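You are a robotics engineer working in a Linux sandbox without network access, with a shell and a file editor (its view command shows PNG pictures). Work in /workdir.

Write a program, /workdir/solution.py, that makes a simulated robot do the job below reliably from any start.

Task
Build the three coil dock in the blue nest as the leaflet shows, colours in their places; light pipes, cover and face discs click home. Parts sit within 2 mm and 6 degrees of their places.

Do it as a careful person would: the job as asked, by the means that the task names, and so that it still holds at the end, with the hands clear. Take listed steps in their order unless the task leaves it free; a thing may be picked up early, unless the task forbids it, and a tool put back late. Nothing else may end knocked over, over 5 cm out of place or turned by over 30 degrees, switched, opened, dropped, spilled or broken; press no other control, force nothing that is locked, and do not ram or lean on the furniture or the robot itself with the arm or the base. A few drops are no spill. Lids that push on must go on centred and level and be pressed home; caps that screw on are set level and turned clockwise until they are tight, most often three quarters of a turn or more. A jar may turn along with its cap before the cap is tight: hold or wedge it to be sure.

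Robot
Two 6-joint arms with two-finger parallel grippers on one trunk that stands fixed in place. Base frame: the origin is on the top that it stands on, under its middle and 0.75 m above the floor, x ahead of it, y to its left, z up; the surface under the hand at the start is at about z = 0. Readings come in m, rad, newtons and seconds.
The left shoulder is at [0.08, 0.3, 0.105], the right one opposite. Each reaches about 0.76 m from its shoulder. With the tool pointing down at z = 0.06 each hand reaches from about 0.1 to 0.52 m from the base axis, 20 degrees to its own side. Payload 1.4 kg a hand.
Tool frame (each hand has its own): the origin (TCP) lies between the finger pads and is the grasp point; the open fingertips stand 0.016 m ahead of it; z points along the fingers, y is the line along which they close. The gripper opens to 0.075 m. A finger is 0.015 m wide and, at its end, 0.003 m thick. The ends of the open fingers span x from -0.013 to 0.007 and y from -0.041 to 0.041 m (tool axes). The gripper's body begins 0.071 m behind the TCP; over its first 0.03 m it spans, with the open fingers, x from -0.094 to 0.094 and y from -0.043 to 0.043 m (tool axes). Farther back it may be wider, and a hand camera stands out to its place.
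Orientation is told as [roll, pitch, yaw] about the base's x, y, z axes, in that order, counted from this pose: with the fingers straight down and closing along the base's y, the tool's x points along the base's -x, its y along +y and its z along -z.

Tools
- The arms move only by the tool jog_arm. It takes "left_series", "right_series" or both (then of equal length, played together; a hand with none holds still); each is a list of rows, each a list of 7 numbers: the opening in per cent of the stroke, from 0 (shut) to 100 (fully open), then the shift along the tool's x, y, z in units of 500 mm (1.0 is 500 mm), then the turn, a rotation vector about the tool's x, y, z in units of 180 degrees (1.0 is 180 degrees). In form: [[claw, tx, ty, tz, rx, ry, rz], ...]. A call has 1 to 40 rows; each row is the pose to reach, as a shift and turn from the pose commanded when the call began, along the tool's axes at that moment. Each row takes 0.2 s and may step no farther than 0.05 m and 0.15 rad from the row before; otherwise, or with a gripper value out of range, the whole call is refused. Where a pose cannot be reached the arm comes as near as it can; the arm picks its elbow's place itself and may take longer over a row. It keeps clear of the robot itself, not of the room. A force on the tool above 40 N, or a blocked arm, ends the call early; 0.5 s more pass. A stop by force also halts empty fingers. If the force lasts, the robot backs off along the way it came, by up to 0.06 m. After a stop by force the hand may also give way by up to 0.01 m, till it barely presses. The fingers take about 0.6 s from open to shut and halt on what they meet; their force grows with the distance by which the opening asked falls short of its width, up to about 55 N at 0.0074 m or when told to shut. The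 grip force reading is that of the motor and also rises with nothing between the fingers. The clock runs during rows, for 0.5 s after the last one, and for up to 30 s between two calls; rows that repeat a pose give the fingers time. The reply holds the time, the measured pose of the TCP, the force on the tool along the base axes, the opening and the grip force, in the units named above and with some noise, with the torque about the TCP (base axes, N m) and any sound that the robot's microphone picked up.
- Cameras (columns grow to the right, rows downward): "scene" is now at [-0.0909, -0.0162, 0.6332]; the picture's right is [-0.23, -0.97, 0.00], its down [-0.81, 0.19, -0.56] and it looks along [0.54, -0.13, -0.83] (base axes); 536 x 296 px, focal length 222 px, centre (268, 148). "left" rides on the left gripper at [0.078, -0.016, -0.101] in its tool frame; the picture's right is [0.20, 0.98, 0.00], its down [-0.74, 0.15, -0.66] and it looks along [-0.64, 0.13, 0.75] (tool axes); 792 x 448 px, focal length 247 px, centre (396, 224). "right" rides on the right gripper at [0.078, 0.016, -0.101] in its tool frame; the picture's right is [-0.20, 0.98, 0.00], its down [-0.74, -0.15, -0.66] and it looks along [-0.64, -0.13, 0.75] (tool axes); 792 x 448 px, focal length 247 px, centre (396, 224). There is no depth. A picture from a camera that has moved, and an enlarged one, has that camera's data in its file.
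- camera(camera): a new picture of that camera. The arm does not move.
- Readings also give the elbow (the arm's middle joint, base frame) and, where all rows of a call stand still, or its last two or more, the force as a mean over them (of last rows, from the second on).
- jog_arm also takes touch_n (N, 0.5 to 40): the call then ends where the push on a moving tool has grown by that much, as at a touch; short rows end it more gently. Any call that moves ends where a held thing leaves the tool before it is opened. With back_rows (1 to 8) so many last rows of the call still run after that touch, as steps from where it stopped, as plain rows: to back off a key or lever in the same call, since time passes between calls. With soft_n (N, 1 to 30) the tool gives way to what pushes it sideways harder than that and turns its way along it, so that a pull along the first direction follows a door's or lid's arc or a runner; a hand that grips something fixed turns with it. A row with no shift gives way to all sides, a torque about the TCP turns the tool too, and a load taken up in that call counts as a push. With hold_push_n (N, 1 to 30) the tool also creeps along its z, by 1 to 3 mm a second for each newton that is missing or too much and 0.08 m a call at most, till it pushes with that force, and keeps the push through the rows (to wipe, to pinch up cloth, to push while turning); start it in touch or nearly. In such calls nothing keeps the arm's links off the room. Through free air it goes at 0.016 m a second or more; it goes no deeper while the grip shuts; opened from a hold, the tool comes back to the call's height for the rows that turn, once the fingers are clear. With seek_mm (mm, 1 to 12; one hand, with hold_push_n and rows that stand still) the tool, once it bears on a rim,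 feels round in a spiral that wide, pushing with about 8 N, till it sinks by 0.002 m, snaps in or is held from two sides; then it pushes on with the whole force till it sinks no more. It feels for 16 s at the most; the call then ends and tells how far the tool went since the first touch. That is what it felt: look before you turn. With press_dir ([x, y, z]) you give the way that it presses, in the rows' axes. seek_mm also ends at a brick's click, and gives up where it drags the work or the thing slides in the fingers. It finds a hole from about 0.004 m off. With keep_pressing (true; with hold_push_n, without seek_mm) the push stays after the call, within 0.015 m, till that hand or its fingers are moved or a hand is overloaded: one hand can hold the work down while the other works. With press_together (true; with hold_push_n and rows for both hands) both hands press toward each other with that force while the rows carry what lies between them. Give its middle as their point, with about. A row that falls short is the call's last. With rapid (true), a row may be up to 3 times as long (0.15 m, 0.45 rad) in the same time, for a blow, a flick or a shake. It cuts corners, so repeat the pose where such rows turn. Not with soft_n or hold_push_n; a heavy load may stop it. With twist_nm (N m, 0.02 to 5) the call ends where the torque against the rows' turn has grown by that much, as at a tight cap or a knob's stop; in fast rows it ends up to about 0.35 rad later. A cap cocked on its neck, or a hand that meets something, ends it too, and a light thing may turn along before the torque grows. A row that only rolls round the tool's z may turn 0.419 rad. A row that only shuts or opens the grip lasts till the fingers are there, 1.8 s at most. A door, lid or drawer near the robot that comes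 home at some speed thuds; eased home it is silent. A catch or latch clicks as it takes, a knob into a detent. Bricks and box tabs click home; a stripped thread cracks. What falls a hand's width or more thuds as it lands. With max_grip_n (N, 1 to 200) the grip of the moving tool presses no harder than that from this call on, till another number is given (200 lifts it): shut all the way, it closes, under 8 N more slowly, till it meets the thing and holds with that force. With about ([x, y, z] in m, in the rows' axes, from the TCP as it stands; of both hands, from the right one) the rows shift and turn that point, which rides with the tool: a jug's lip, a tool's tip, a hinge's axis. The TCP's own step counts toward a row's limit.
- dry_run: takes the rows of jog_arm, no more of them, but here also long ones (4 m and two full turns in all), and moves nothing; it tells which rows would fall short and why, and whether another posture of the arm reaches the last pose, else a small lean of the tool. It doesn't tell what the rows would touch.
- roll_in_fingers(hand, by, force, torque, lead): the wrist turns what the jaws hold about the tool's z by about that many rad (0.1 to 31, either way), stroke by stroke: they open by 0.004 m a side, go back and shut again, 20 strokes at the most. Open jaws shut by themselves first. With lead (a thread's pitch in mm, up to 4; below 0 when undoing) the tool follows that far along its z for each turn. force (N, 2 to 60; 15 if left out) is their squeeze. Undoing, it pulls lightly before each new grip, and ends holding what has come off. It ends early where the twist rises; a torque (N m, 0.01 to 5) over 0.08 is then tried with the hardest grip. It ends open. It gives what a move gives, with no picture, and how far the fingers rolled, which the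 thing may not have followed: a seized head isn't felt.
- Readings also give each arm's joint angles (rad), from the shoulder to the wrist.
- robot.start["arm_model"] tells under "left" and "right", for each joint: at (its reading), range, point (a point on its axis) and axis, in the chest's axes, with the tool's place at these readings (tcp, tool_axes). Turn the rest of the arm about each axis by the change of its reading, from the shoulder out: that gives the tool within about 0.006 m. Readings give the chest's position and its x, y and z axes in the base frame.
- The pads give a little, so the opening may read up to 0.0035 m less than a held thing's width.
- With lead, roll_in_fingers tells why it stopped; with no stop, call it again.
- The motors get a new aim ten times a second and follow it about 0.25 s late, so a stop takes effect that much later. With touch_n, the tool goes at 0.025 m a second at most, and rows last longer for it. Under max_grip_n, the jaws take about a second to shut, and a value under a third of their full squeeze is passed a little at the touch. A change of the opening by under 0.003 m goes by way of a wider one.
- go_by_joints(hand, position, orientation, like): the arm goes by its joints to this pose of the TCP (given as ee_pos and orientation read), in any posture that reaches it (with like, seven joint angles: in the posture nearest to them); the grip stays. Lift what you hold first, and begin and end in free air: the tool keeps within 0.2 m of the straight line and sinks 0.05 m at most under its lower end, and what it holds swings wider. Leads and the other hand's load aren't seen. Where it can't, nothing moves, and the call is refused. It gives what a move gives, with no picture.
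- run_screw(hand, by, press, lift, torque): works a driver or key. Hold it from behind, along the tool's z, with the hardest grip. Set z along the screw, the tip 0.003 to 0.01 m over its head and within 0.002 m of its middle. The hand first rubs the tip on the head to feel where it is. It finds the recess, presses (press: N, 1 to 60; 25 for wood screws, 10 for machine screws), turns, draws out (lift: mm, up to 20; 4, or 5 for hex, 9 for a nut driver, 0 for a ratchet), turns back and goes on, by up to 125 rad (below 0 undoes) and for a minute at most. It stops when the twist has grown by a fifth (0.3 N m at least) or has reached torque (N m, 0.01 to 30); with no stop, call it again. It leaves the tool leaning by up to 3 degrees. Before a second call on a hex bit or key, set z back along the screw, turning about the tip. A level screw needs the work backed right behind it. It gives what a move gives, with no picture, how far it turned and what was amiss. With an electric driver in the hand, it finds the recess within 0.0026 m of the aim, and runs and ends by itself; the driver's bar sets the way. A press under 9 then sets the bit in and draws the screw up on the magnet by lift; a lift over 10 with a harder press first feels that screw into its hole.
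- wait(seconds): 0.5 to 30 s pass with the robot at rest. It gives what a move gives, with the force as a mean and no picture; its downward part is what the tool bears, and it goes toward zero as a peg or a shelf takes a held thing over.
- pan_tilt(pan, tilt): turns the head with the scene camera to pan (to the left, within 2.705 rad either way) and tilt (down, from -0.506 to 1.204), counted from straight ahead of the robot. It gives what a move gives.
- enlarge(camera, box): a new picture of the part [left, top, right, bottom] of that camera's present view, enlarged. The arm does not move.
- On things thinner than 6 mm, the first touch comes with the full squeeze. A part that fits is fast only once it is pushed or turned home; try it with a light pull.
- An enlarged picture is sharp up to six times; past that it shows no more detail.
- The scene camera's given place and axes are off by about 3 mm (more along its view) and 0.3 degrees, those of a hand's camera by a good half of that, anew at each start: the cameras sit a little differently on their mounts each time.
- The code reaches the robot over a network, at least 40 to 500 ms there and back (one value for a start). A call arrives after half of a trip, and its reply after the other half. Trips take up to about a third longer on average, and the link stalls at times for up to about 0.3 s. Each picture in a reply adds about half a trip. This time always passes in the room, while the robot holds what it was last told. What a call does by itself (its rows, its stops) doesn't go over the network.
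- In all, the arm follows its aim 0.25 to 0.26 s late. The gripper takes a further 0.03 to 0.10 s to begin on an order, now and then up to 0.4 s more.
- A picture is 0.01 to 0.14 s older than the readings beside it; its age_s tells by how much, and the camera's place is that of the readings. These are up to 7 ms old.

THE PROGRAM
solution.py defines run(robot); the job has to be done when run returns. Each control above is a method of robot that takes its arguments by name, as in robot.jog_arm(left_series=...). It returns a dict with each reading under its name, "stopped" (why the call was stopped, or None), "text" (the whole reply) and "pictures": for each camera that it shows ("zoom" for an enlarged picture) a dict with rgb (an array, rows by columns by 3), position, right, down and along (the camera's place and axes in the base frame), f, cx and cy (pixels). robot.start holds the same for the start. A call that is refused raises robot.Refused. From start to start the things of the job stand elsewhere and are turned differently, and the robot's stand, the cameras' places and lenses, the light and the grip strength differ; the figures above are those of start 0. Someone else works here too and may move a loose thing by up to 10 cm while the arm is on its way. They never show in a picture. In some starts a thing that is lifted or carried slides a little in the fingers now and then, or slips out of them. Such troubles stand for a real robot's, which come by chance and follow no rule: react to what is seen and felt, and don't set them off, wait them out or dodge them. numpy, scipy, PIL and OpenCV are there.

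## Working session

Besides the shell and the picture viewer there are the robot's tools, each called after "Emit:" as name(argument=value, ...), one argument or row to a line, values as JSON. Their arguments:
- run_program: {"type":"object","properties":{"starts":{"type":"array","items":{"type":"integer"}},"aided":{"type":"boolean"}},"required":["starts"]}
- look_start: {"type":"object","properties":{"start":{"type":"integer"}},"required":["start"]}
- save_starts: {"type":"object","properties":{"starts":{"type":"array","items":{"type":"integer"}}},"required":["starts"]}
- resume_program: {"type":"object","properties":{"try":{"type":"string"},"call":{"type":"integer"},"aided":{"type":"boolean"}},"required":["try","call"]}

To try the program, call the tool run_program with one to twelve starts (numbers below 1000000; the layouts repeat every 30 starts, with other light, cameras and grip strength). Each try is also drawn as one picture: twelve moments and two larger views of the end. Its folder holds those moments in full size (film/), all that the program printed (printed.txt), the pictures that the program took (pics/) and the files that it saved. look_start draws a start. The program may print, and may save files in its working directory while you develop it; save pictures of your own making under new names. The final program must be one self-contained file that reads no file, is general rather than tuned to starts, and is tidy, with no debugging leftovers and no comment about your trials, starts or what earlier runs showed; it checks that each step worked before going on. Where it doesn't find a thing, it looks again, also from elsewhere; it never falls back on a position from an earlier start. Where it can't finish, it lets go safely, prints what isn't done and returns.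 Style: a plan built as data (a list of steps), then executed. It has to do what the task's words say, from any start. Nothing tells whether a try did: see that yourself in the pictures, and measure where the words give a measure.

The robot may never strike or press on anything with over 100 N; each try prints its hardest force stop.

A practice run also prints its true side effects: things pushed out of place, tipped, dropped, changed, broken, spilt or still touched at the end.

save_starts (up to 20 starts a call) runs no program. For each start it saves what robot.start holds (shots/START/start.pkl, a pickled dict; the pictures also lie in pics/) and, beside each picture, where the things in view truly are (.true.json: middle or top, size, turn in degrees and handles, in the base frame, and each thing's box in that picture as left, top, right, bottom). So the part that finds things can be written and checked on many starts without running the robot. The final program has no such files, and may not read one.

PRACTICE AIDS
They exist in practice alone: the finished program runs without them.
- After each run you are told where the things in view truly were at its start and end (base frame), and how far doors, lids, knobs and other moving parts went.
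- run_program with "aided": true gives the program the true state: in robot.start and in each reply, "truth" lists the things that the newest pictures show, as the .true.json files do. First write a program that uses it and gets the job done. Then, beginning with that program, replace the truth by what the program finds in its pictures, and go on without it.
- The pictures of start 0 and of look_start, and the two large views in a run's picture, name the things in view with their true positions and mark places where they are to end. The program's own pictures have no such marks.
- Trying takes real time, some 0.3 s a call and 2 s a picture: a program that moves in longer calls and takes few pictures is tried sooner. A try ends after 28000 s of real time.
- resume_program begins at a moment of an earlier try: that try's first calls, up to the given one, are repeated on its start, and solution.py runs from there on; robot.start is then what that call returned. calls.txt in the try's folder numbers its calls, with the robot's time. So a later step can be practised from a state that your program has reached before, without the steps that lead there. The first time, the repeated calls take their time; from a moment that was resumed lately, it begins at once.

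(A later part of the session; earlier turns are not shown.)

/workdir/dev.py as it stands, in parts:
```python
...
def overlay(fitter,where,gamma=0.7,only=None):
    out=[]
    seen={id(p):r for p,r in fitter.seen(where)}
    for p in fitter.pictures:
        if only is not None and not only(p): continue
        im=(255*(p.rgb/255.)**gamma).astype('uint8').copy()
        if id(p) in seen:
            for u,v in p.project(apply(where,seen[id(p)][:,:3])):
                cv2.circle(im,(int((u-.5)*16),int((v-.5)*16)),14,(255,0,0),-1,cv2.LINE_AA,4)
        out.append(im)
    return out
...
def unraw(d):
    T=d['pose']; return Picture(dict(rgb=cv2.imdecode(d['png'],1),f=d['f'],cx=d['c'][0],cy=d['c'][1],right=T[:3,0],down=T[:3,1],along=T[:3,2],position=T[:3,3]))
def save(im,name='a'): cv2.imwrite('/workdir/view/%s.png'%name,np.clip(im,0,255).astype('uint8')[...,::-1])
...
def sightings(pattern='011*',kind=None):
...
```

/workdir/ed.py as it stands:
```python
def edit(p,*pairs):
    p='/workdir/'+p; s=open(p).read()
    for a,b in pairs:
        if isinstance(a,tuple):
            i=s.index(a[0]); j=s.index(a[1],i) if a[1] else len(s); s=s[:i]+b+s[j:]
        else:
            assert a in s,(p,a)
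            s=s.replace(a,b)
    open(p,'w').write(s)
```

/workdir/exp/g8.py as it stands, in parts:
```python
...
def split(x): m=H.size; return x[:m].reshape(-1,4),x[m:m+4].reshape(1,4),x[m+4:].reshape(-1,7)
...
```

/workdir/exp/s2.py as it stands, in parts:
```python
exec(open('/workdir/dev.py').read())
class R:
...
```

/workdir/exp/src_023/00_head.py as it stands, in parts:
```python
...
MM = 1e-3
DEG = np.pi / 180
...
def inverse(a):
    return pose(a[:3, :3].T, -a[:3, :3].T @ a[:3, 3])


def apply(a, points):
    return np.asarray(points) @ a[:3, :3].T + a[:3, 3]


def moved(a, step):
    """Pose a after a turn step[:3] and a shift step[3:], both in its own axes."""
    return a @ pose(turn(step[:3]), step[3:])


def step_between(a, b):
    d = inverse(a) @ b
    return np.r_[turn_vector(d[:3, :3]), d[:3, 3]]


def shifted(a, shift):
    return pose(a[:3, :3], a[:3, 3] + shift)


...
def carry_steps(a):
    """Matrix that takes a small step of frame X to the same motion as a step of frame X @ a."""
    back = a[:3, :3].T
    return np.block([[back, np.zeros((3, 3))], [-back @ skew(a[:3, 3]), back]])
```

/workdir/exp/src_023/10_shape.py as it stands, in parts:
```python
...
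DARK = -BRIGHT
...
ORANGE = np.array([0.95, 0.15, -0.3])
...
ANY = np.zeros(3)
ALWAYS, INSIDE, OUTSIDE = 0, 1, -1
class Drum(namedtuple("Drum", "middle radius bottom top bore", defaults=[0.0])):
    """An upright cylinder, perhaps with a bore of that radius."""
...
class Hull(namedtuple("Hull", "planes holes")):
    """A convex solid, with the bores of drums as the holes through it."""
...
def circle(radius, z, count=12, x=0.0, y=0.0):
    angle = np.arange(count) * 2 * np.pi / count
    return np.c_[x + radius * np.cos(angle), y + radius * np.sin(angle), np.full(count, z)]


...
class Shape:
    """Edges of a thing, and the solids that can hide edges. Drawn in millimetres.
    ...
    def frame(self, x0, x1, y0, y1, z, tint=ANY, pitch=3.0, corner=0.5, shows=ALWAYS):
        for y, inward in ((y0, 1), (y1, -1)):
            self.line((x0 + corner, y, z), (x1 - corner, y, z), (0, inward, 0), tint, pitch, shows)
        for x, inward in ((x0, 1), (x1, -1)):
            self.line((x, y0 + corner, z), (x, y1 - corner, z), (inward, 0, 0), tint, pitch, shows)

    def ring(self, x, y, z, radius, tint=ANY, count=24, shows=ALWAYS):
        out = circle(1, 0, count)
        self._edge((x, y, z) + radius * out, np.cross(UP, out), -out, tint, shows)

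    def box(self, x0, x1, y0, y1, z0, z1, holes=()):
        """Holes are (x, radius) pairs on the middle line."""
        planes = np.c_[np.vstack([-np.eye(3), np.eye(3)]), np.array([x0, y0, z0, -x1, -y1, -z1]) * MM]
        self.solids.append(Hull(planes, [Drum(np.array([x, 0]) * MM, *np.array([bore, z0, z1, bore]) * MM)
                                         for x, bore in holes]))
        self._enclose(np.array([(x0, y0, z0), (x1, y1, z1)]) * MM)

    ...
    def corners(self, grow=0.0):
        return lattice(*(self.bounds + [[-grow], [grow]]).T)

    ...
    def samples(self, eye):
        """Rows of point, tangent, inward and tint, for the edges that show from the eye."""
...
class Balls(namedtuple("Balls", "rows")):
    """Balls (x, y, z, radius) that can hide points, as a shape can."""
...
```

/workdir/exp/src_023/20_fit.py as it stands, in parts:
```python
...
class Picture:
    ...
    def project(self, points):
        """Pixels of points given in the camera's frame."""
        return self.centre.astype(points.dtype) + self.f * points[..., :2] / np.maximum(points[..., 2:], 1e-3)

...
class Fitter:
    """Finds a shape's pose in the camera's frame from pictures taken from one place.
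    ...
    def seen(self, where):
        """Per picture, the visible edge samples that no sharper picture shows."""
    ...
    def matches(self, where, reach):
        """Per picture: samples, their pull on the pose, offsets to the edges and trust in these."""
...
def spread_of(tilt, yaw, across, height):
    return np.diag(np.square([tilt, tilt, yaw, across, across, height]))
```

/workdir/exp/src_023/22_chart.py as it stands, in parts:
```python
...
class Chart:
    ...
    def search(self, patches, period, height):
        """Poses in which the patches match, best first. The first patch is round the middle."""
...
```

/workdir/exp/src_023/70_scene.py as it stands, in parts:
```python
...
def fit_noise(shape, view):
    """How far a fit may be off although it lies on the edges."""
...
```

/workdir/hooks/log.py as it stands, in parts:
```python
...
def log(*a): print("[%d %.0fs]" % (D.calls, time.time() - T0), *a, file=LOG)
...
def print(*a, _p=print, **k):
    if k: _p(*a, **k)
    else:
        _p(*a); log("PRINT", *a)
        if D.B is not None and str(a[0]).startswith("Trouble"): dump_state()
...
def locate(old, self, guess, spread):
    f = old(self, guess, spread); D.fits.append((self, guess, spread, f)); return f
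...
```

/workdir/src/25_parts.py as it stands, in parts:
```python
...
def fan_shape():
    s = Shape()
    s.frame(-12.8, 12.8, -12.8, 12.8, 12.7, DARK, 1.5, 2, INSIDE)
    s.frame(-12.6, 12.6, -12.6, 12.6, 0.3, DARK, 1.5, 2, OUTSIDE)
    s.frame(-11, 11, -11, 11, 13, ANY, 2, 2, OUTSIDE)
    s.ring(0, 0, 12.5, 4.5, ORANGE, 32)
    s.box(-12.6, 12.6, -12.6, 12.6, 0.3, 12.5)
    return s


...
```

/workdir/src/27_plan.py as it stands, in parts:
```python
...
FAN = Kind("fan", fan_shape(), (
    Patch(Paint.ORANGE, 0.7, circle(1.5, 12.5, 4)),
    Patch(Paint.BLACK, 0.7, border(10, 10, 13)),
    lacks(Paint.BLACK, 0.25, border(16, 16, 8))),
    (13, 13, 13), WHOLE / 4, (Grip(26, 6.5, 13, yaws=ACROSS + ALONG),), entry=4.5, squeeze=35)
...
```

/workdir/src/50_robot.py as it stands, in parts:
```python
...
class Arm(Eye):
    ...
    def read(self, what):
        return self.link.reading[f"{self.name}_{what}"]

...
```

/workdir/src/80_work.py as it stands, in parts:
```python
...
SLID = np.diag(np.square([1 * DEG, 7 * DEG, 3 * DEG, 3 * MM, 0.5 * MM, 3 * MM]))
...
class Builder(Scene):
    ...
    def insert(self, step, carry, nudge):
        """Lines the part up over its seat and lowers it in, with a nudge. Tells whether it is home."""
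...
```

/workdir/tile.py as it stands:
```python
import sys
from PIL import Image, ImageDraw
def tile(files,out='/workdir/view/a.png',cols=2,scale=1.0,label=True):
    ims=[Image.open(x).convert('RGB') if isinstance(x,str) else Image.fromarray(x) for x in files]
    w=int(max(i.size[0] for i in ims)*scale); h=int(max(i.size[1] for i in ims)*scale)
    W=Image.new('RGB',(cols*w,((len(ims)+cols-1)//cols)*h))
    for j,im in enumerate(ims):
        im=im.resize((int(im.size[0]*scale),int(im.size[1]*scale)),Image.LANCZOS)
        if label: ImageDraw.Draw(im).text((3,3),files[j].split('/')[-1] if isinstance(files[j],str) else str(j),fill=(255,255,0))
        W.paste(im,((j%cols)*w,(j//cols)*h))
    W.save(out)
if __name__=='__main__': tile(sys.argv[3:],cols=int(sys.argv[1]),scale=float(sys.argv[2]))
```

View /workdir/view/a.png

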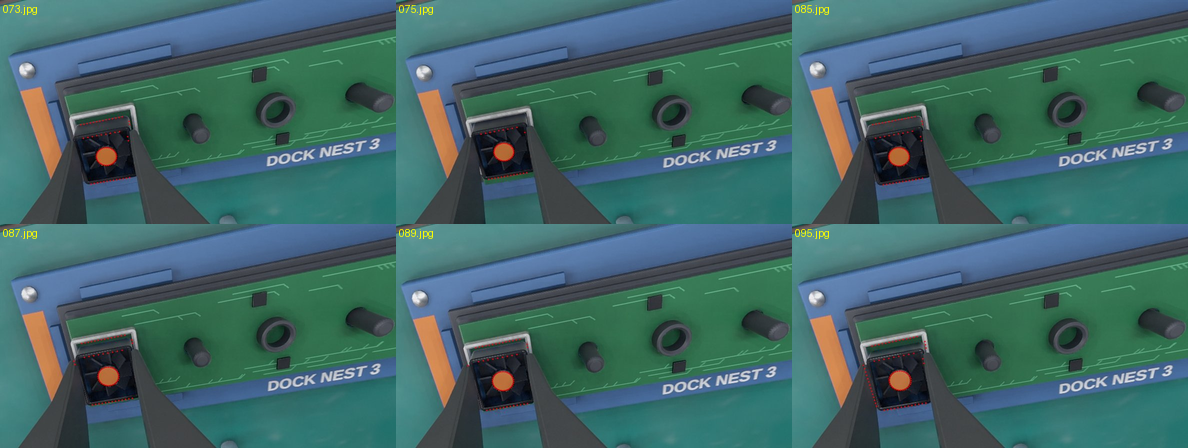

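```bash
cd /workdir && cat > /tmp/f1.py <<'E'
exec(open('/workdir/dev.py').read())
S={d['name']:d for d in sightings('025_start113','fan')}
ims=[]
for n in ['073','075','085','087','089','095']:
    d=S['025_113:'+n]; F=Fitter(d['pictures'],FAN.shape,d['blinds']); p=F.pictures[0]
    c=p.project(apply(d['pose'],[0,0,.006])); 
    im=(255*(p.rgb/255.)**.5).astype('uint8'); k=3
    x0,y0=int(c[0]-100),int(c[1]-110)
    crop=cv2.resize(im[max(y0,0):y0+200,x0:x0+200],None,fx=k,fy=k,interpolation=cv2.INTER_CUBIC)
    for pic,rows in F.seen(d['pose']):
        for u,v in p.project(apply(d['pose'],rows[:,:3])):
            cv2.circle(crop,(int((u-x0)*k),int((v-y0)*k)),1,(255,0,0),-1)
    crop=np.pad(crop,((0,600-crop.shape[0]),(0,0),(0,0)))
    cv2.putText(crop,n,(5,20),0,.7,(255,255,0)); ims.append(crop)
    print(n,p.f,(d['tool']@np.eye(4))[:3,3],(inverse(d['tool'])@d['pose'])[:3,3]/MM)
save(np.vstack([np.hstack(ims[:3]),np.hstack(ims[3:])]))
E
python /tmp/f1.py
```

```text
073 622.7 [-0.    -0.007  0.129] [-6.191 -0.007 24.159]
075 608.5 [-0.    -0.007  0.129] [-5.466  0.136 22.998]
085 632.1 [-0.    -0.007  0.129] [-6.24  -0.051 23.849]
087 618.1 [-0.    -0.007  0.129] [-2.714  0.63  18.835]
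089 632.1 [-0.    -0.007  0.129] [-3.113  0.601 19.271]
095 629.8 [-0.    -0.007  0.129] [-0.076  1.47  15.401]
```

View /workdir/view/a.png

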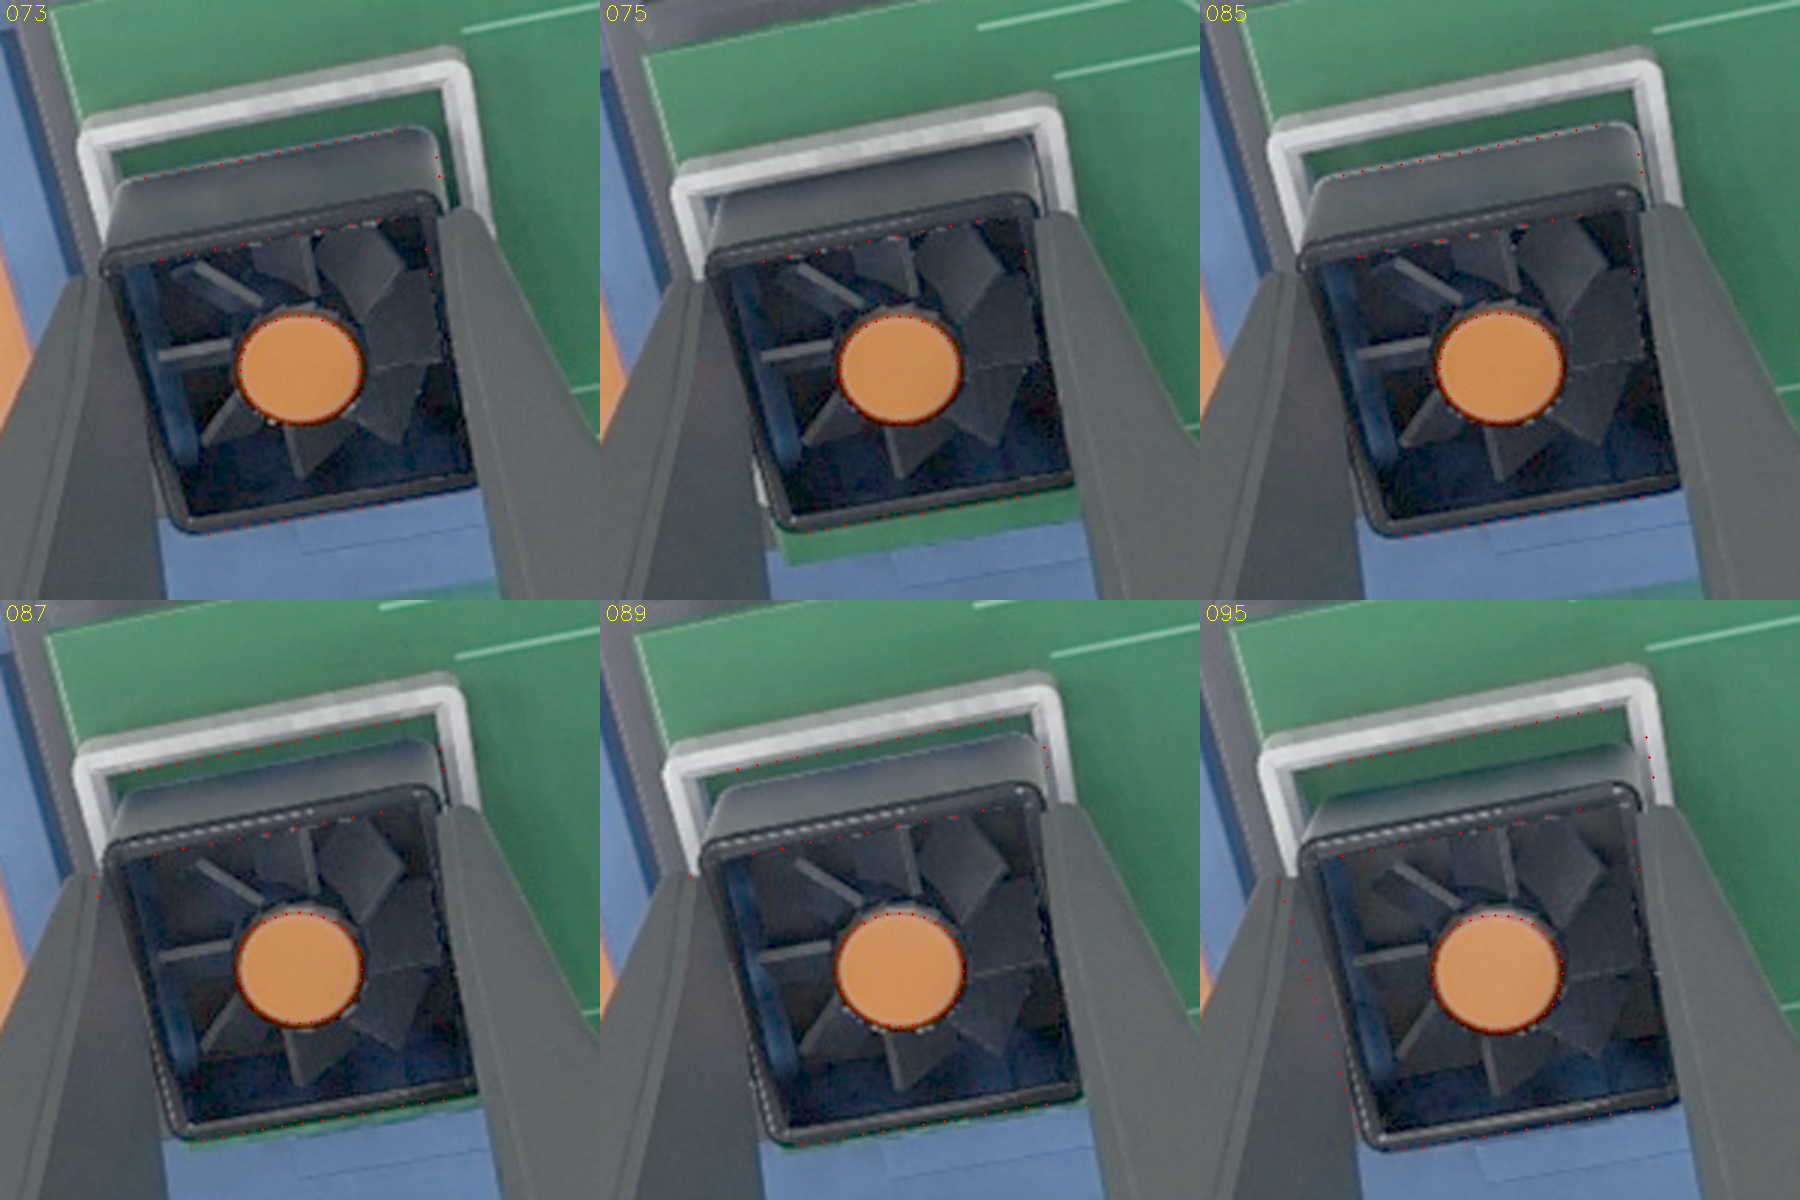

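```bash
cd /workdir && grep -H "INSERT fan\|CHECK fan" runs/02[035]*/log.txt | sed -E 's/runs\/([0-9]+)_start([0-9]+)\/log.txt:\[([0-9]+) [0-9]+s\]/\1_\2 \3/; s/clicks [^ ]+//' | cut -c1-100
```

```text
020_101 129 INSERT fan True  r(0.1 -0.3 -0.2) t(0.7 -0.3 1.1)
020_101 133 CHECK fan r(-0.0 -0.2 0.0) t(0.3 -0.2 1.1)
020_102 115 INSERT fan True  r(0.1 -0.1 -0.1) t(0.3 0.4 0.4)
020_102 119 CHECK fan r(-0.1 -0.1 0.1) t(-0.1 0.2 0.2)
020_91 140 INSERT fan True  r(0.2 -0.2 0.3) t(1.2 0.4 1.5)
020_91 144 CHECK fan r(-0.2 0.2 -0.0) t(0.2 -0.1 0.5)
020_94 102 INSERT fan False  r(-0.6 -0.6 0.2) t(1.1 0.1 2.3)
020_94 111 INSERT fan False  r(-0.2 -0.6 0.5) t(1.4 -0.9 2.6)
020_94 116 INSERT fan False  r(-0.3 -0.7 0.6) t(1.6 -0.8 2.4)
020_94 121 INSERT fan False  r(-0.5 -0.7 0.5) t(1.4 -0.7 2.6)
020_94 146 INSERT fan True  r(0.1 0.0 0.2) t(-0.1 1.1 1.2)
020_94 150 CHECK fan r(-0.2 -0.0 -0.0) t(0.0 0.4 -0.1)
020_95 113 INSERT fan False  r(-6.3 -0.4 -0.7) t(0.3 1.1 2.4)
020_95 118 INSERT fan True  r(-0.1 0.1 -0.2) t(0.1 1.1 0.6)
020_95 122 CHECK fan r(0.1 -0.2 0.0) t(0.1 0.2 0.3)
020_96 115 INSERT fan False  r(-10.8 0.3 -0.1) t(-0.1 -1.2 2.9)
020_96 126 INSERT fan True  r(-0.2 0.4 0.0) t(-0.7 0.7 0.6)
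020_96 130 CHECK fan r(-0.3 -0.3 0.1) t(-0.4 0.0 0.4)
020_97 116 INSERT fan True  r(-0.3 -0.1 0.1) t(0.2 -0.2 0.4)
020_97 120 CHECK fan r(-0.1 0.0 -0.0) t(0.2 -0.0 0.7)
020_98 132 INSERT fan True  r(-0.2 0.1 -0.1) t(-0.1 0.4 1.0)
020_98 136 CHECK fan r(-0.2 0.2 0.1) t(-0.0 -0.1 0.6)
020_99 132 INSERT fan True  r(-0.1 -0.1 -0.0) t(0.5 1.1 1.2)
020_99 136 CHECK fan r(-0.2 -0.0 -0.2) t(0.4 0.4 0.3)
023_104 112 INSERT fan True  r(-0.0 -0.0 -0.0) t(-0.3 0.6 1.0)
023_104 116 CHECK fan r(-0.3 0.2 0.1) t(-0.2 0.1 0.5)
023_106 114 INSERT fan True  r(0.0 0.4 -0.2) t(-1.9 -0.1 1.0)
023_106 118 CHECK fan r(0.1 -0.3 -0.1) t(-0.6 0.3 0.1)
023_109 122 INSERT fan True  r(0.1 -0.0 -0.1) t(-0.3 0.4 1.4)
023_109 126 CHECK fan r(-0.2 0.0 0.0) t(0.3 0.1 0.6)
023_116 125 INSERT fan True  r(-0.2 0.2 -0.1) t(-1.1 -0.6 1.9)
023_116 129 CHECK fan r(0.1 -0.3 -0.1) t(-0.3 0.1 0.3)
023_124 122 INSERT fan False  r(0.0 -0.1 0.2) t(-0.3 1.8 2.4)
023_124 131 INSERT fan False  r(0.6 0.6 0.0) t(-0.5 2.8 2.8)
023_124 138 INSERT fan False  r(0.2 0.2 -0.1) t(-0.9 1.6 3.8)
023_124 145 INSERT fan False  r(0.3 0.2 0.1) t(-0.2 1.1 4.8)
023_124 172 INSERT fan True  r(-0.0 0.0 -0.3) t(0.7 -0.4 1.6)
023_124 176 CHECK fan r(0.0 0.5 -0.3) t(-0.2 -0.5 1.1)
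023_129 138 INSERT fan True  r(0.1 0.1 -0.1) t(-0.5 0.9 1.1)
023_129 142 CHECK fan r(-0.2 -0.2 -0.2) t(-0.1 0.2 0.3)
023_130 145 INSERT fan True  r(-0.3 -0.3 0.2) t(-0.1 -0.7 1.1)
023_130 149 CHECK fan r(-0.2 0.0 -0.1) t(0.1 -0.3 1.0)
025_105 135 INSERT fan True   r(0.2 -0.1 0.2) t(0.9 0.6 1.3)
025_105 139 CHECK fan r(-0.1 0.2 0.0) t(0.2 -0.2 0.3)
025_107 128 INSERT fan True   r(0.1 0.1 -0.1) t(-0.6 -0.0 1.4)
025_107 132 CHECK fan r(0.1 -0.6 0.1) t(0.0 0.0 0.6)
025_108 113 INSERT fan True   r(-0.1 -0.3 0.0) t(-0.4 0.2 1.3)
025_108 117 CHECK fan r(0.0 -0.2 -0.0) t(0.1 0.3 0.8)
025_109 129 INSERT fan True   r(0.1 0.2 -0.1) t(-0.5 0.6 1.6)
025_109 133 CHECK fan r(-0.2 -0.2 -0.1) t(-0.1 0.1 0.5)
025_111 142 INSERT fan False   r(0.6 -0.1 0.0) t(-0.0 1.0 3.3)
025_111 156 INSERT fan False [-0.6 -0. ]  r(0.5 0.1 -0.3) t(0.2 1.0 3.3)
025_111 163 INSERT fan False [-1.2  0.1]  r(0.8 0.0 -0.1) t(0.4 0.3 2.7)
025_111 177 INSERT fan False [-1.4  0.3]  r(0.5 -0.4 -0.1) t(0.8 0.4 3.1)
025_111 212 INSERT fan True   r(0.2 -0.2 -0.1) t(-0.7 0.1 1.6)
025_111 216 CHECK fan r(0.1 -0.2 -0.6) t(-0.2 0.2 0.4)
025_112 131 INSERT fan True   r(0.0 -0.3 -0.2) t(0.3 0.4 1.2)
025_112 135 CHECK fan r(-0.2 -0.6 0.1) t(0.4 0.4 0.9)
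025_113 129 INSERT fan False   r(0.2 -0.0 -0.0) t(0.1 0.8 2.3)
025_113 142 INSERT fan False [-0.5  0. ]  r(0.8 0.1 0.1) t(0.1 0.8 5.4)
025_113 149 INSERT fan False [-1.   0.1]  r(1.0 0.0 0.2) t(0.0 -0.2 5.3)
025_113 163 INSERT fan False [-0.9  0.1]  r(3.2 -0.1 0.2) t(1.9 6.0 13.9)
025_114 142 INSERT fan True   r(0.2 -0.1 -0.0) t(-0.4 0.6 1.4)
025_114 146 CHECK fan r(-0.2 -0.1 -0.2) t(0.1 -0.0 0.8)
025_116 115 INSERT fan True   r(-0.1 0.3 -0.0) t(-0.7 -0.5 1.1)
025_116 119 CHECK fan r(0.0 -0.4 -0.1) t(-0.2 0.1 0.3)
025_129 135 INSERT fan True   r(-0.1 0.1 -0.0) t(-0.4 -0.4 1.4)
025_129 139 CHECK fan r(0.2 -0.2 -0.1) t(-0.2 0.0 0.4)
```

```bash
cd /workdir && python stats.py 023 025 2>&1 | tail -40; cat sum.py stats.py
```

```text
CHECK  board    n= 20 z [0.  0.1 0.4 0.7 0.8] tilt [0.2 0.3 0.4] side [0.3 0.5 0.6] yaw 0.3
CHECK  coil     n= 42 z [-0.1 -0.1  0.2  0.4  0.4] tilt [0.2 0.4 0.6] side [0.2 0.4 0.6] yaw 0.0
CHECK  cover    n= 10 z [0.7 0.7 0.8 0.9 0.9] tilt [0.1 0.3 0.3] side [0.1 0.2 0.3] yaw 0.2
CHECK  disc     n= 30 z [0.  0.1 0.2 0.7 1.7] tilt [0.4 2.5 2.8] side [0.2 0.5 0.7] yaw 0.0
CHECK  fan      n= 16 z [0.1 0.3 0.5 0.9 1.1] tilt [0.3 0.6 0.6] side [0.3 0.6 0.7] yaw 0.6
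CHECK  ferrite  n= 42 z [-0.3  0.1  0.3  0.6  0.7] tilt [0.7 1.1 1.3] side [0.4 0.6 0.7] yaw 0.0
CHECK  floor    n= 20 z [-0.1  0.   0.1  0.5  0.6] tilt [0.3 0.5 0.6] side [0.2 0.4 0.4] yaw 0.2
CHECK  pipe     n= 46 z [-0.2  0.   0.2  0.4  0.6] tilt [0.2 0.3 0.5] side [0.2 0.3 0.4] yaw 0.0
CHECK  sink     n= 42 z [-0.2 -0.2  0.1  0.4  0.5] tilt [0.2 0.3 0.4] side [0.3 0.4 0.5] yaw 0.0
INSERT 0/0      n= 29 z [-0.5 -0.1  0.4  1.4  1.6] tilt [0.2 0.3 0.4] side [0.5 0.8 1.1] yaw 0.4
INSERT 1/1      n=  9 z [-1.7 -1.7 -1.   0.1  0.3] tilt [0.1 0.2 0.2] side [0.4 1.  1.1] yaw 0.0
INSERT 2/2      n=  9 z [-1.9 -1.9 -0.7 -0.5 -0.1] tilt [0.1 0.3 0.4] side [0.5 0.6 0.7] yaw 0.0
INSERT 3/3      n= 80 z [-2.1 -0.4  0.2  2.6  3.8] tilt [0.2 0.3 0.5] side [0.4 0.6 1.2] yaw 0.0
INSERT 4/4      n=  6 z [-0.2  0.2  0.8  0.9  1. ] tilt [0.2 0.3 0.4] side [0.6 0.8 0.9] yaw 0.2
INSERT 4/5      n=  1 z [0.6 0.6 0.6 0.6 0.6] tilt [0.2 0.2 0.2] side [0.9 0.9 0.9] yaw 0.0
INSERT 5/5      n=  5 z [-1.4 -1.4 -0.7 -0.1 -0.1] tilt [0.3 0.4 0.4] side [0.4 0.7 0.8] yaw 0.0
INSERT 5/6      n=  1 z [0.8 0.8 0.8 0.8 0.8] tilt [0.6 0.6 0.6] side [0.4 0.4 0.4] yaw 0.0
INSERT 6/6      n=  5 z [-0.4 -0.4 -0.2  0.1  0.3] tilt [0.  0.2 0.3] side [0.5 0.6 0.7] yaw 0.0
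INSERT 6/7      n=  2 z [0.4 0.4 0.6 0.7 0.7] tilt [0.5 0.7 0.7] side [0.3 0.4 0.4] yaw 0.0
INSERT 7/7      n=  4 z [-0.7 -0.6 -0.4  0.3  0.6] tilt [0.2 0.2 0.2] side [0.6 0.7 0.8] yaw 0.0
INSERT board    n=  8 z [0.2 0.3 0.7 2.1 2.5] tilt [0.2 0.3 0.4] side [0.5 0.6 0.7] yaw 0.1
INSERT coil     n= 18 z [1.5 1.8 2.3 3.1 3.2] tilt [0.2 0.3 0.4] side [0.4 0.6 0.8] yaw 0.0
INSERT cover    n=  4 z [0.  0.2 0.8 1.2 1.4] tilt [0.3 0.4 0.4] side [0.6 0.8 0.9] yaw 0.1
INSERT disc     n= 12 z [-2.3 -1.2  0.1  0.7  1.6] tilt [0.1 0.3 0.6] side [0.6 0.9 0.9] yaw 0.0
INSERT fan      n=  7 z [1.  1.  1.1 1.7 1.9] tilt [0.1 0.4 0.4] side [0.8 1.5 1.9] yaw 0.3
INSERT ferrite  n= 18 z [-0.5 -0.4 -0.1  0.3  0.7] tilt [0.2 0.4 0.5] side [0.4 0.7 0.8] yaw 0.0
INSERT floor    n= 10 z [-0.5 -0.3  0.2  0.5  0.6] tilt [0.2 0.4 0.4] side [0.4 0.5 0.6] yaw 0.1
INSERT pipe     n= 20 z [-1.8 -1.2 -0.5  0.7  1.2] tilt [0.1 0.3 0.5] side [0.5 0.9 0.9] yaw 0.0
INSERT sink     n= 18 z [-0.6 -0.5  0.   0.4  2.5] tilt [0.1 0.2 0.4] side [0.4 0.7 0.9] yaw 0.0
import sys,glob,re
# sum.py run [starts]: troubles and oddities per try
for f in sorted(glob.glob('/workdir/runs/%s_start*/log.txt'%sys.argv[1]),key=lambda f:int(f.split('start')[1].split('/')[0])):
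    s=f.split('start')[1].split('/')[0]
    if len(sys.argv)>2 and s not in sys.argv[2:]: continue
    print('==',s); last=''
    for l in open(f):
        l=re.sub(r'^\[(\d+) \d+s\] *',r'\1 ',l.strip())
        if 'stops so far' in l:
            l=re.sub(r",? ?'[^']*stops so far[^']*'",'',l)
            if l.endswith('None []'): continue
        if ' TAKE ' in l: last=l
        if re.search(r"PRINT|PRESS|SETDOWN|INSERT .* False|SURVEYED missing \['|Error|END",l) or ('!!' in l and "['heard: snap']" not in l): print('  ',l[:150])
import sys,glob,re,numpy as np,collections
np.set_printoptions(precision=1,suppress=True,linewidth=200)
S=collections.defaultdict(list)
for f in [f for r in sys.argv[1:] for f in glob.glob('/workdir/runs/%s_start*/log.txt'%r)]:
    for l in open(f):
        m=re.search(r'(CHECK|INSERT) (.*?) (True clicks \S+ )?r\((.*)\) t\((.*)\)',l)
        if m and 'False' not in l: S[m[1],m[2].split()[-1]].append([float(x) for x in (m[4]+' '+m[5]).split()])
for k in sorted(S):
    a=np.array(S[k]); tilt=np.hypot(a[:,0],a[:,1]); side=np.hypot(a[:,3],a[:,4])
    print('%-6s %-8s n=%3d'%(*k,len(a)),'z',np.percentile(a[:,5],[0,10,50,90,100]),'tilt',np.percentile(tilt,[50,90,100]),'side',np.percentile(side,[50,90,100]),'yaw',np.abs(a[:,2]).max())
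```

```bash
cd /workdir && cat >> dev.py <<'E'
def one(name):
    run,n=name.split(':'); f='/workdir/runs/%s/ov/%03d.pkl'%(run.replace('_','_start'),int(n))
    d=pickle.load(open(f,'rb')); d['name']=name; d['pictures']=[unraw(p) for p in d['pics']]; B=[]
    for b in d['blinds']:
        s=Shape()
        if isinstance(b[0],np.ndarray): s=Balls(b[0])
        else: s.solids=[Hull(x[0],[Drum(*h) for h in x[1]]) if len(x)==2 else Drum(*x) for x in b[0]]
        B.append((s,b[-1]))
    d['blinds']=B; return d
import re
def before(pattern,mark,what,back=1):
    "names of the sightings of `what` that come `back` sightings before each log line matching mark"
    for f in sorted(glob.glob('/workdir/runs/%s/log.txt'%pattern)):
        seen=[]
        for l in open(f):
            m=re.search(r'see#(\d+) \S+ (.*?) (HELD)? ?(OK|FAIL)',l)
            if m and re.search(what,l): seen.append(int(m[1]))
            if re.search(mark,l) and len(seen)>=back: yield '%s:%d'%(f.split('/')[-2].replace('_start','_'),seen[-back]),l
def shape_fit2(make,params,views,free,reach=(0.6,0.4,0.3,0.2,0.2,0.2),sig=1.0):
    "views: [pictures, where, blinds, guess, spread]; poses have priors"
    params=dict(params); p0=dict(params); n=len(free)
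    for w in reach:
        A=np.eye(n)/sig**2; b=np.array([(p0[k]-params[k])/sig**2 for k in free]); keep=[]
        for v in views:
            pics,where,bl,guess,spread=v; sh=make(**params); F=Fitter(pics,sh,bl); eye=inverse(where)[:3,3]
            def allrows(s):
                s.hides=lambda pts,e,grow=0:np.zeros(len(pts),bool); s.edges=[e*np.r_[np.ones(12),0] for e in s.edges]; return s.samples(eye)
            base=allrows(make(**params)); D=[]
            for k in free:
                r=allrows(make(**{**params,k:params[k]+1e-6}))
                if len(r)!=len(base): r=allrows(make(**{**params,k:params[k]-1e-6})); D.append((base[:,:3]-r[:,:3])/1e-6)
                else: D.append((r[:,:3]-base[:,:3])/1e-6)
            D=np.array(D); index={tuple(r):i for i,r in enumerate(base)}
            Hh=np.zeros((6+n,6+n)); g=np.zeros(6+n)
            for pic,rows,pull,miss,trust,sigma in F.matches(where,w*MM):
                i=[index[tuple(r)] for r in rows]
                J=np.c_[pull,np.einsum('knj,nj->nk',D[:,i],pull[:,3:])]; wt=trust/(sigma+.5)**2
                Hh+=(J*wt[:,None]).T@J; g+=J.T@(wt*miss)
            P=np.linalg.inv(spread); g[:6]-=P@step_between(guess,where)
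            K=np.linalg.solve(Hh[:6,:6]+P,np.c_[Hh[:6,6:],g[:6]])
            A+=Hh[6:,6:]-Hh[6:,:6]@K[:,:n]; b+=g[6:]-Hh[6:,:6]@K[:,n]; keep.append(K)
        d=np.linalg.solve(A,b)
        for k,x in zip(free,d): params[k]+=x
        for v,K in zip(views,keep): v[1]=moved(v[1],K[:,n]-K[:,:n]@d)
    sd=np.sqrt(np.diag(np.linalg.inv(A)))
    print(' '.join('%s=%.2f(%.2f)'%(k,params[k],s) for k,s in zip(free,sd)))
    return params
def crop_overlay(d,shape,where,half=100,k=3,gamma=.5):
    F=Fitter(d['pictures'],shape,d['blinds']); p=F.pictures[0]; pts=p.project(apply(where,shape.corners()))
    c=(pts.min(0)+pts.max(0))/2; r=np.ptp(pts,axis=0).max()/2*1.15; k=2*half*k/(2*r); n=int(2*r*k)
    M=np.array([[k,0,-(c[0]-r-.5)*k-.5],[0,k,-(c[1]-r-.5)*k-.5]])
    crop=cv2.warpAffine((255*(p.rgb/255.)**gamma).astype('uint8'),M,(round(2*r*k),round(2*r*k)),flags=cv2.INTER_CUBIC)
    for pic,rows in F.seen(where):
        for u,v in p.project(apply(where,rows[:,:3])): cv2.circle(crop,(int(((u-c[0]+r)*k-.5)*16),int(((v-c[1]+r)*k-.5)*16)),20,(255,0,0),-1,cv2.LINE_AA,4)
    cv2.putText(crop,d['name'],(5,20),0,.6,(255,255,0)); return crop
def grid(ims,cols):
    ims=ims+[ims[0]*0]*(-len(ims)%cols); save(np.vstack([np.hstack(ims[i:i+cols]) for i in range(0,len(ims),cols)]))
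E
cat > /tmp/f2.py <<'E'
exec(open('/workdir/dev.py').read())
def make(a=12.8,az=12.7,b=12.6,bz=.3,c=11,cz=13,r=4.5,rz=12.5):
    s = Shape()
    s.frame(-a, a, -a, a, az, DARK, 1.5, 2, INSIDE)
    s.frame(-b, b, -b, b, bz, DARK, 1.5, 2, OUTSIDE)
    s.frame(-c, c, -c, c, cz, ANY, 2, 2, OUTSIDE)
    s.ring(0, 0, rz, r, ORANGE, 32)
    s.box(-12.6, 12.6, -12.6, 12.6, 0.3, 12.5)
    return s
P=dict(a=12.8,az=12.7,b=12.6,bz=.3,c=11,cz=13,r=4.5,rz=12.5)
D=[one(n) for n,_ in before('02[035]*','CHECK fan','fan')]
print(len(D))
V=[[d['pictures'],d['pose'],d['blinds'],d['guess'],spread_of(.2*DEG,.5*DEG,.4*MM,.2*MM)] for d in D]
P1=shape_fit2(make,P,V,['a','az','c','cz','r','rz'])
print(np.array([step_between(v[3],v[1])[3:]/MM for v in V]).mean(0))
grid([crop_overlay(d,make(**P1),v[1],half=80) for d,v in list(zip(D,V))[::4][:6]],3)
E
python /tmp/f2.py
```

```text
25
a=13.00(0.03) az=13.40(0.14) c=11.18(0.02) cz=13.59(0.14) r=4.59(0.01) rz=12.88(0.13)
[0.034 0.055 0.003]
```

View /workdir/view/a.png

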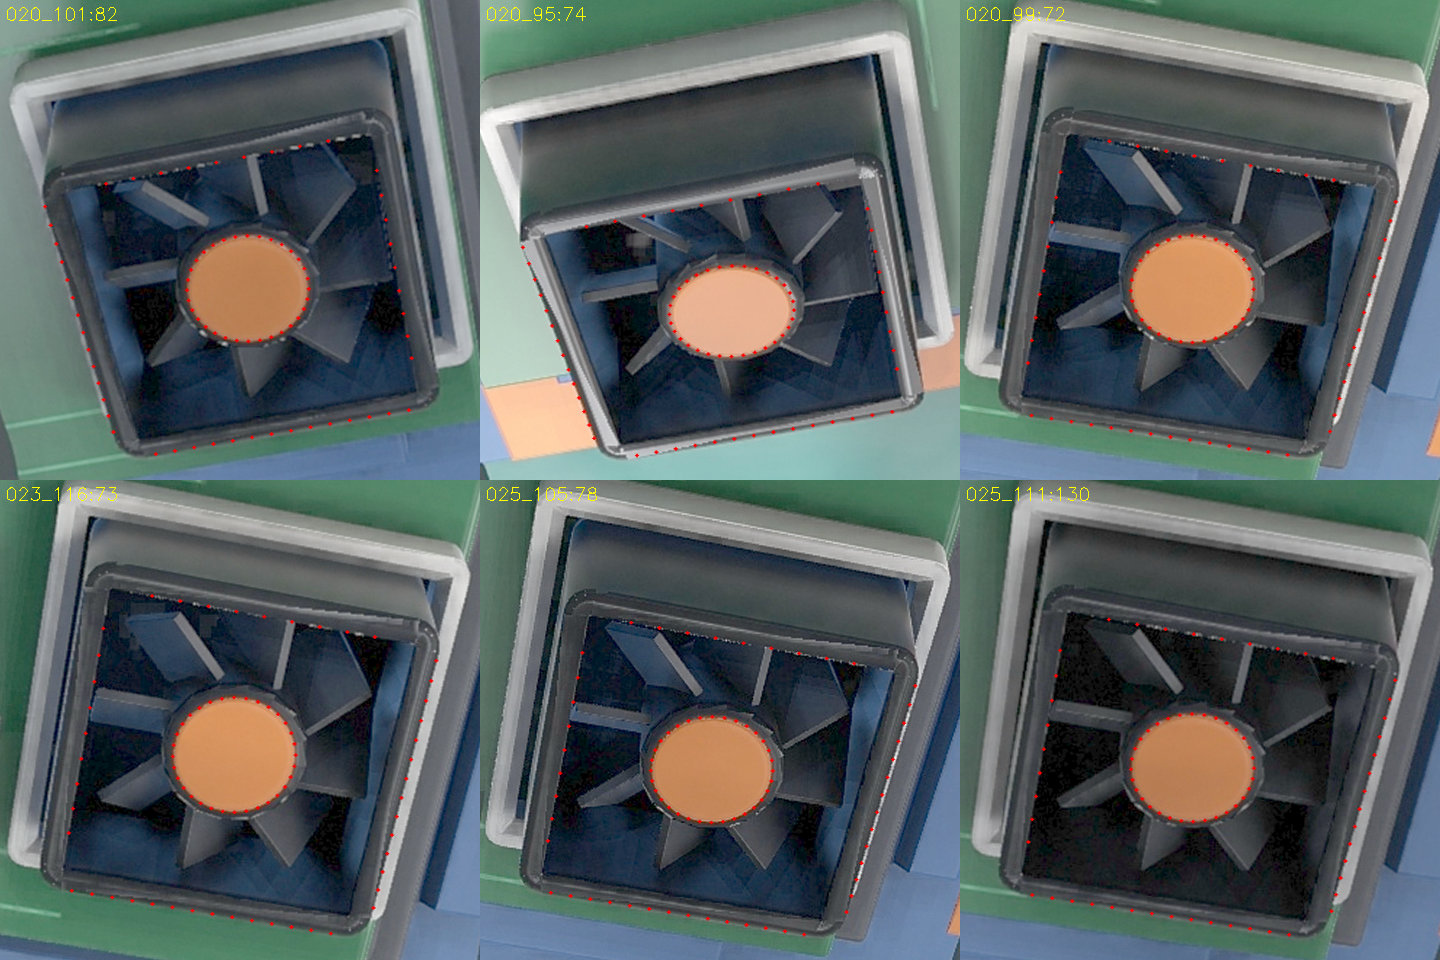

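```bash
cd /workdir && cat > /tmp/f3.py <<'E'
exec(open('/workdir/dev.py').read())
def make(a=13.0,az=13.2,b=12.6,bz=.3,c=11.18,cz=13.4,r=4.59,rz=12.7):
    s = Shape()
    s.frame(-a, a, -a, a, az, DARK, 1.5, 2, INSIDE)
    s.frame(-b, b, -b, b, bz, DARK, 1.5, 2, OUTSIDE)
    s.frame(-c, c, -c, c, cz, ANY, 2, 2, OUTSIDE)
    s.ring(0, 0, rz, r, ORANGE, 32)
    s.box(-12.6, 12.6, -12.6, 12.6, 0.5, 12.5)
    return s
P=dict(a=13.0,az=13.2,b=12.8,bz=.3,c=11.18,cz=13.4,r=4.59,rz=12.7)
N=[n for n,_ in before('02[035]*','grip .* 0.0 -> 24','right fan|left fan',1)]+[n for n,_ in before('02[035]*','grip .* 0.0 -> 24','right fan|left fan',2)]+[n for n,_ in before('02[035]*','grip .* 0.0 -> 24','right fan|left fan',3)]
D=[one(n) for n in N]; D=[d for d in D if d['kind']=='fan' and d['support']>.8]
print(len(D))
V=[[d['pictures'],d['pose'],d['blinds'],d['pose'],spread_of(1*DEG,1*DEG,4*MM,4*MM)] for d in D]
P1=shape_fit2(make,P,V,['b','bz','rz','cz','c','r'])
print(np.array([step_between(v[3],v[1])[3:]/MM for v in V]).mean(0), np.array([np.linalg.norm(v[1][:3,3])-np.linalg.norm(v[3][:3,3]) for v in V]).mean()/MM)
grid([crop_overlay(d,make(**P1),v[1],half=80) for d,v in list(zip(D,V))[::14][:6]],3)
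E
python /tmp/f3.py
```

```text
21
b=12.63(0.05) bz=0.63(0.10) rz=12.95(0.07) cz=13.81(0.11) c=11.11(0.04) r=4.54(0.02)
[ 0.339 -0.137 -1.431] 1.5723455354706044
```

View /workdir/view/a.png

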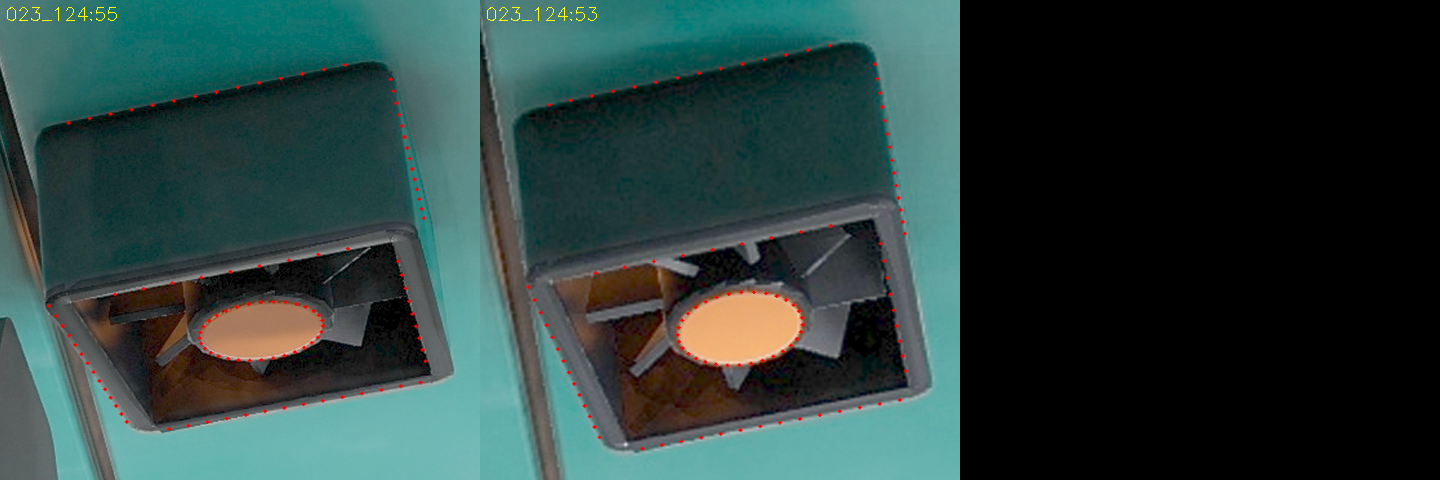

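```bash
cd /workdir && cat > /tmp/f4.py <<'E'
exec(open('/workdir/dev.py').read())
def make(a,az,b,bz,c,cz,r,rz):
    s = Shape()
    s.frame(-a, a, -a, a, az, DARK, 1.5, 2, INSIDE)
    s.frame(-b, b, -b, b, bz, DARK, 1.5, 2, OUTSIDE)
    s.frame(-c, c, -c, c, cz, ANY, 2, 2, OUTSIDE)
    s.ring(0, 0, rz, r, ORANGE, 32)
    s.box(-12.5, 12.5, -12.5, 12.5, 0.9, 12.5)
    return s
P=dict(a=13.0,az=13.2,b=12.7,bz=.5,c=11.18,cz=13.5,r=4.58,rz=12.8)
S=[one(n) for n,_ in before('02[035]*','CHECK fan','fan')]
N=sum([[n for n,_ in before('02[035]*',r'grip \w+ 0.0 -> 2[3-6]','right fan|left fan',k)] for k in (1,3)],[])
D=[d for d in map(one,sorted(set(N))) if d['kind']=='fan' and d['support']>.8 and not d['held']]
H=[d for d in (one(n) for n,_ in before('02[035]*',r'INSERT fan True','fan HELD',2))]
print(len(S),len(D),len(H))
V=[[d['pictures'],d['pose'],d['blinds'],shifted(d['guess'],d['guess'][:3,2]*.15*MM),spread_of(.2*DEG,.5*DEG,.4*MM,.2*MM)] for d in S]+[[d['pictures'],d['pose'],d['blinds'],d['pose'],spread_of(1*DEG,1*DEG,4*MM,4*MM)] for d in D+H]
P1=shape_fit2(make,P,V,list(P))
for name,W in (('seated',V[:len(S)]),('bench',V[len(S):-len(H)]),('held',V[-len(H):])):
    a=np.array([np.r_[step_between(v[3],v[1])[3:],np.linalg.norm(v[1][:3,3])-np.linalg.norm(v[3][:3,3])]/MM for v in W]); print(name,a.mean(0),a.std(0))
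E
python /tmp/f4.py
```

```text
25 70 25
a=12.99(0.02) az=13.25(0.13) b=12.66(0.02) bz=0.39(0.14) c=11.19(0.02) cz=13.61(0.13) r=4.59(0.01) rz=12.83(0.13)
seated [ 0.024  0.081  0.019 -0.033] [0.411 0.341 0.092 0.137]
bench [ 0.241 -0.531 -1.957  2.214] [0.654 0.593 0.493 0.497]
held [ 0.306 -0.64  -2.056  2.366] [0.672 0.663 0.174 0.171]
```

```bash
cd /workdir && python - <<'E'
import sys; sys.path.insert(0,'/workdir')
from ed import edit
edit('src/25_parts.py',("""    s.frame(-12.8, 12.8, -12.8, 12.8, 12.7, DARK, 1.5, 2, INSIDE)
    s.frame(-12.6, 12.6, -12.6, 12.6, 0.3, DARK, 1.5, 2, OUTSIDE)
    s.frame(-11, 11, -11, 11, 13, ANY, 2, 2, OUTSIDE)
    s.ring(0, 0, 12.5, 4.5, ORANGE, 32)
    s.box(-12.6, 12.6, -12.6, 12.6, 0.3, 12.5)
""","""    for half, z, tint, pitch, shows in ((12.92, 13.05, DARK, 1.5, INSIDE), (12.64, 0.36, DARK, 1.5, OUTSIDE),
                                        (11.12, 13.4, ANY, 2, OUTSIDE)):
        s.frame(-half, half, -half, half, z, tint, pitch, 2, shows)
    s.ring(0, 0, 12.7, 4.56, ORANGE, 32)
    s.box(-12.6, 12.6, -12.6, 12.6, 0.4, 12.7)
"""))
E
cat > /tmp/f5.py <<'E'
exec(open('/workdir/dev.py').read())
H=[d for d in (one(n) for n,_ in before('02[035]*',r'INSERT fan True','fan HELD',2))]
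a=[]
for d in H:
    held=inverse(d['tool'])@d['pose']; c=carry_steps(held)
    f=Fitter(d['pictures'],FAN.shape,d['blinds']).locate(d['pose'],c@SLID@c.T+fit_noise(FAN.shape,d['pose']))
    a.append(np.r_[f.step[:3]/DEG,f.step[3:]/MM,f.support])
a=np.array(a); print(a.mean(0),a.std(0),np.abs(a).max(0))
g=one('025_113:85')['pose']; ims=[]
for n in (85,87,89,91,95,105):
    d=one('025_113:%d'%n); held=inverse(d['tool'])@g; c=carry_steps(held)
    f=Fitter(d['pictures'],FAN.shape,d['blinds']).locate(g,c@SLID@c.T+fit_noise(FAN.shape,g))
    print(n,f.step[:3]/DEG,f.step[3:]/MM,f.support); ims.append(crop_overlay(d,FAN.shape,f.pose,half=80))
grid(ims,3)
E
python /tmp/f5.py
```

```text
[ 1.18   0.562  0.051 -0.246  1.153  1.787  0.91 ] [2.752 2.642 0.701 2.471 3.02  4.162 0.043] [8.316 9.289 2.843 8.604 8.099 9.167 0.954]
85 [7.656 0.569 0.051] [0.706 5.933 8.454] 0.8995551059841108
87 [ 0.581 -0.261 -0.007] [0.596 2.682 5.202] 0.9321776781822817
89 [-2.034 -0.901  0.029] [0.77  2.163 4.925] 0.9306657645559164
91 [-5.496  0.178 -0.203] [-0.134 -1.628 -0.721] 0.9362733368697007
95 [ 0.964 -0.891  0.656] [1.093 4.299 8.44 ] 0.8778675105550573
105 [-0.495 -0.48   1.256] [1.097 4.022 8.978] 0.8328008281863993
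```

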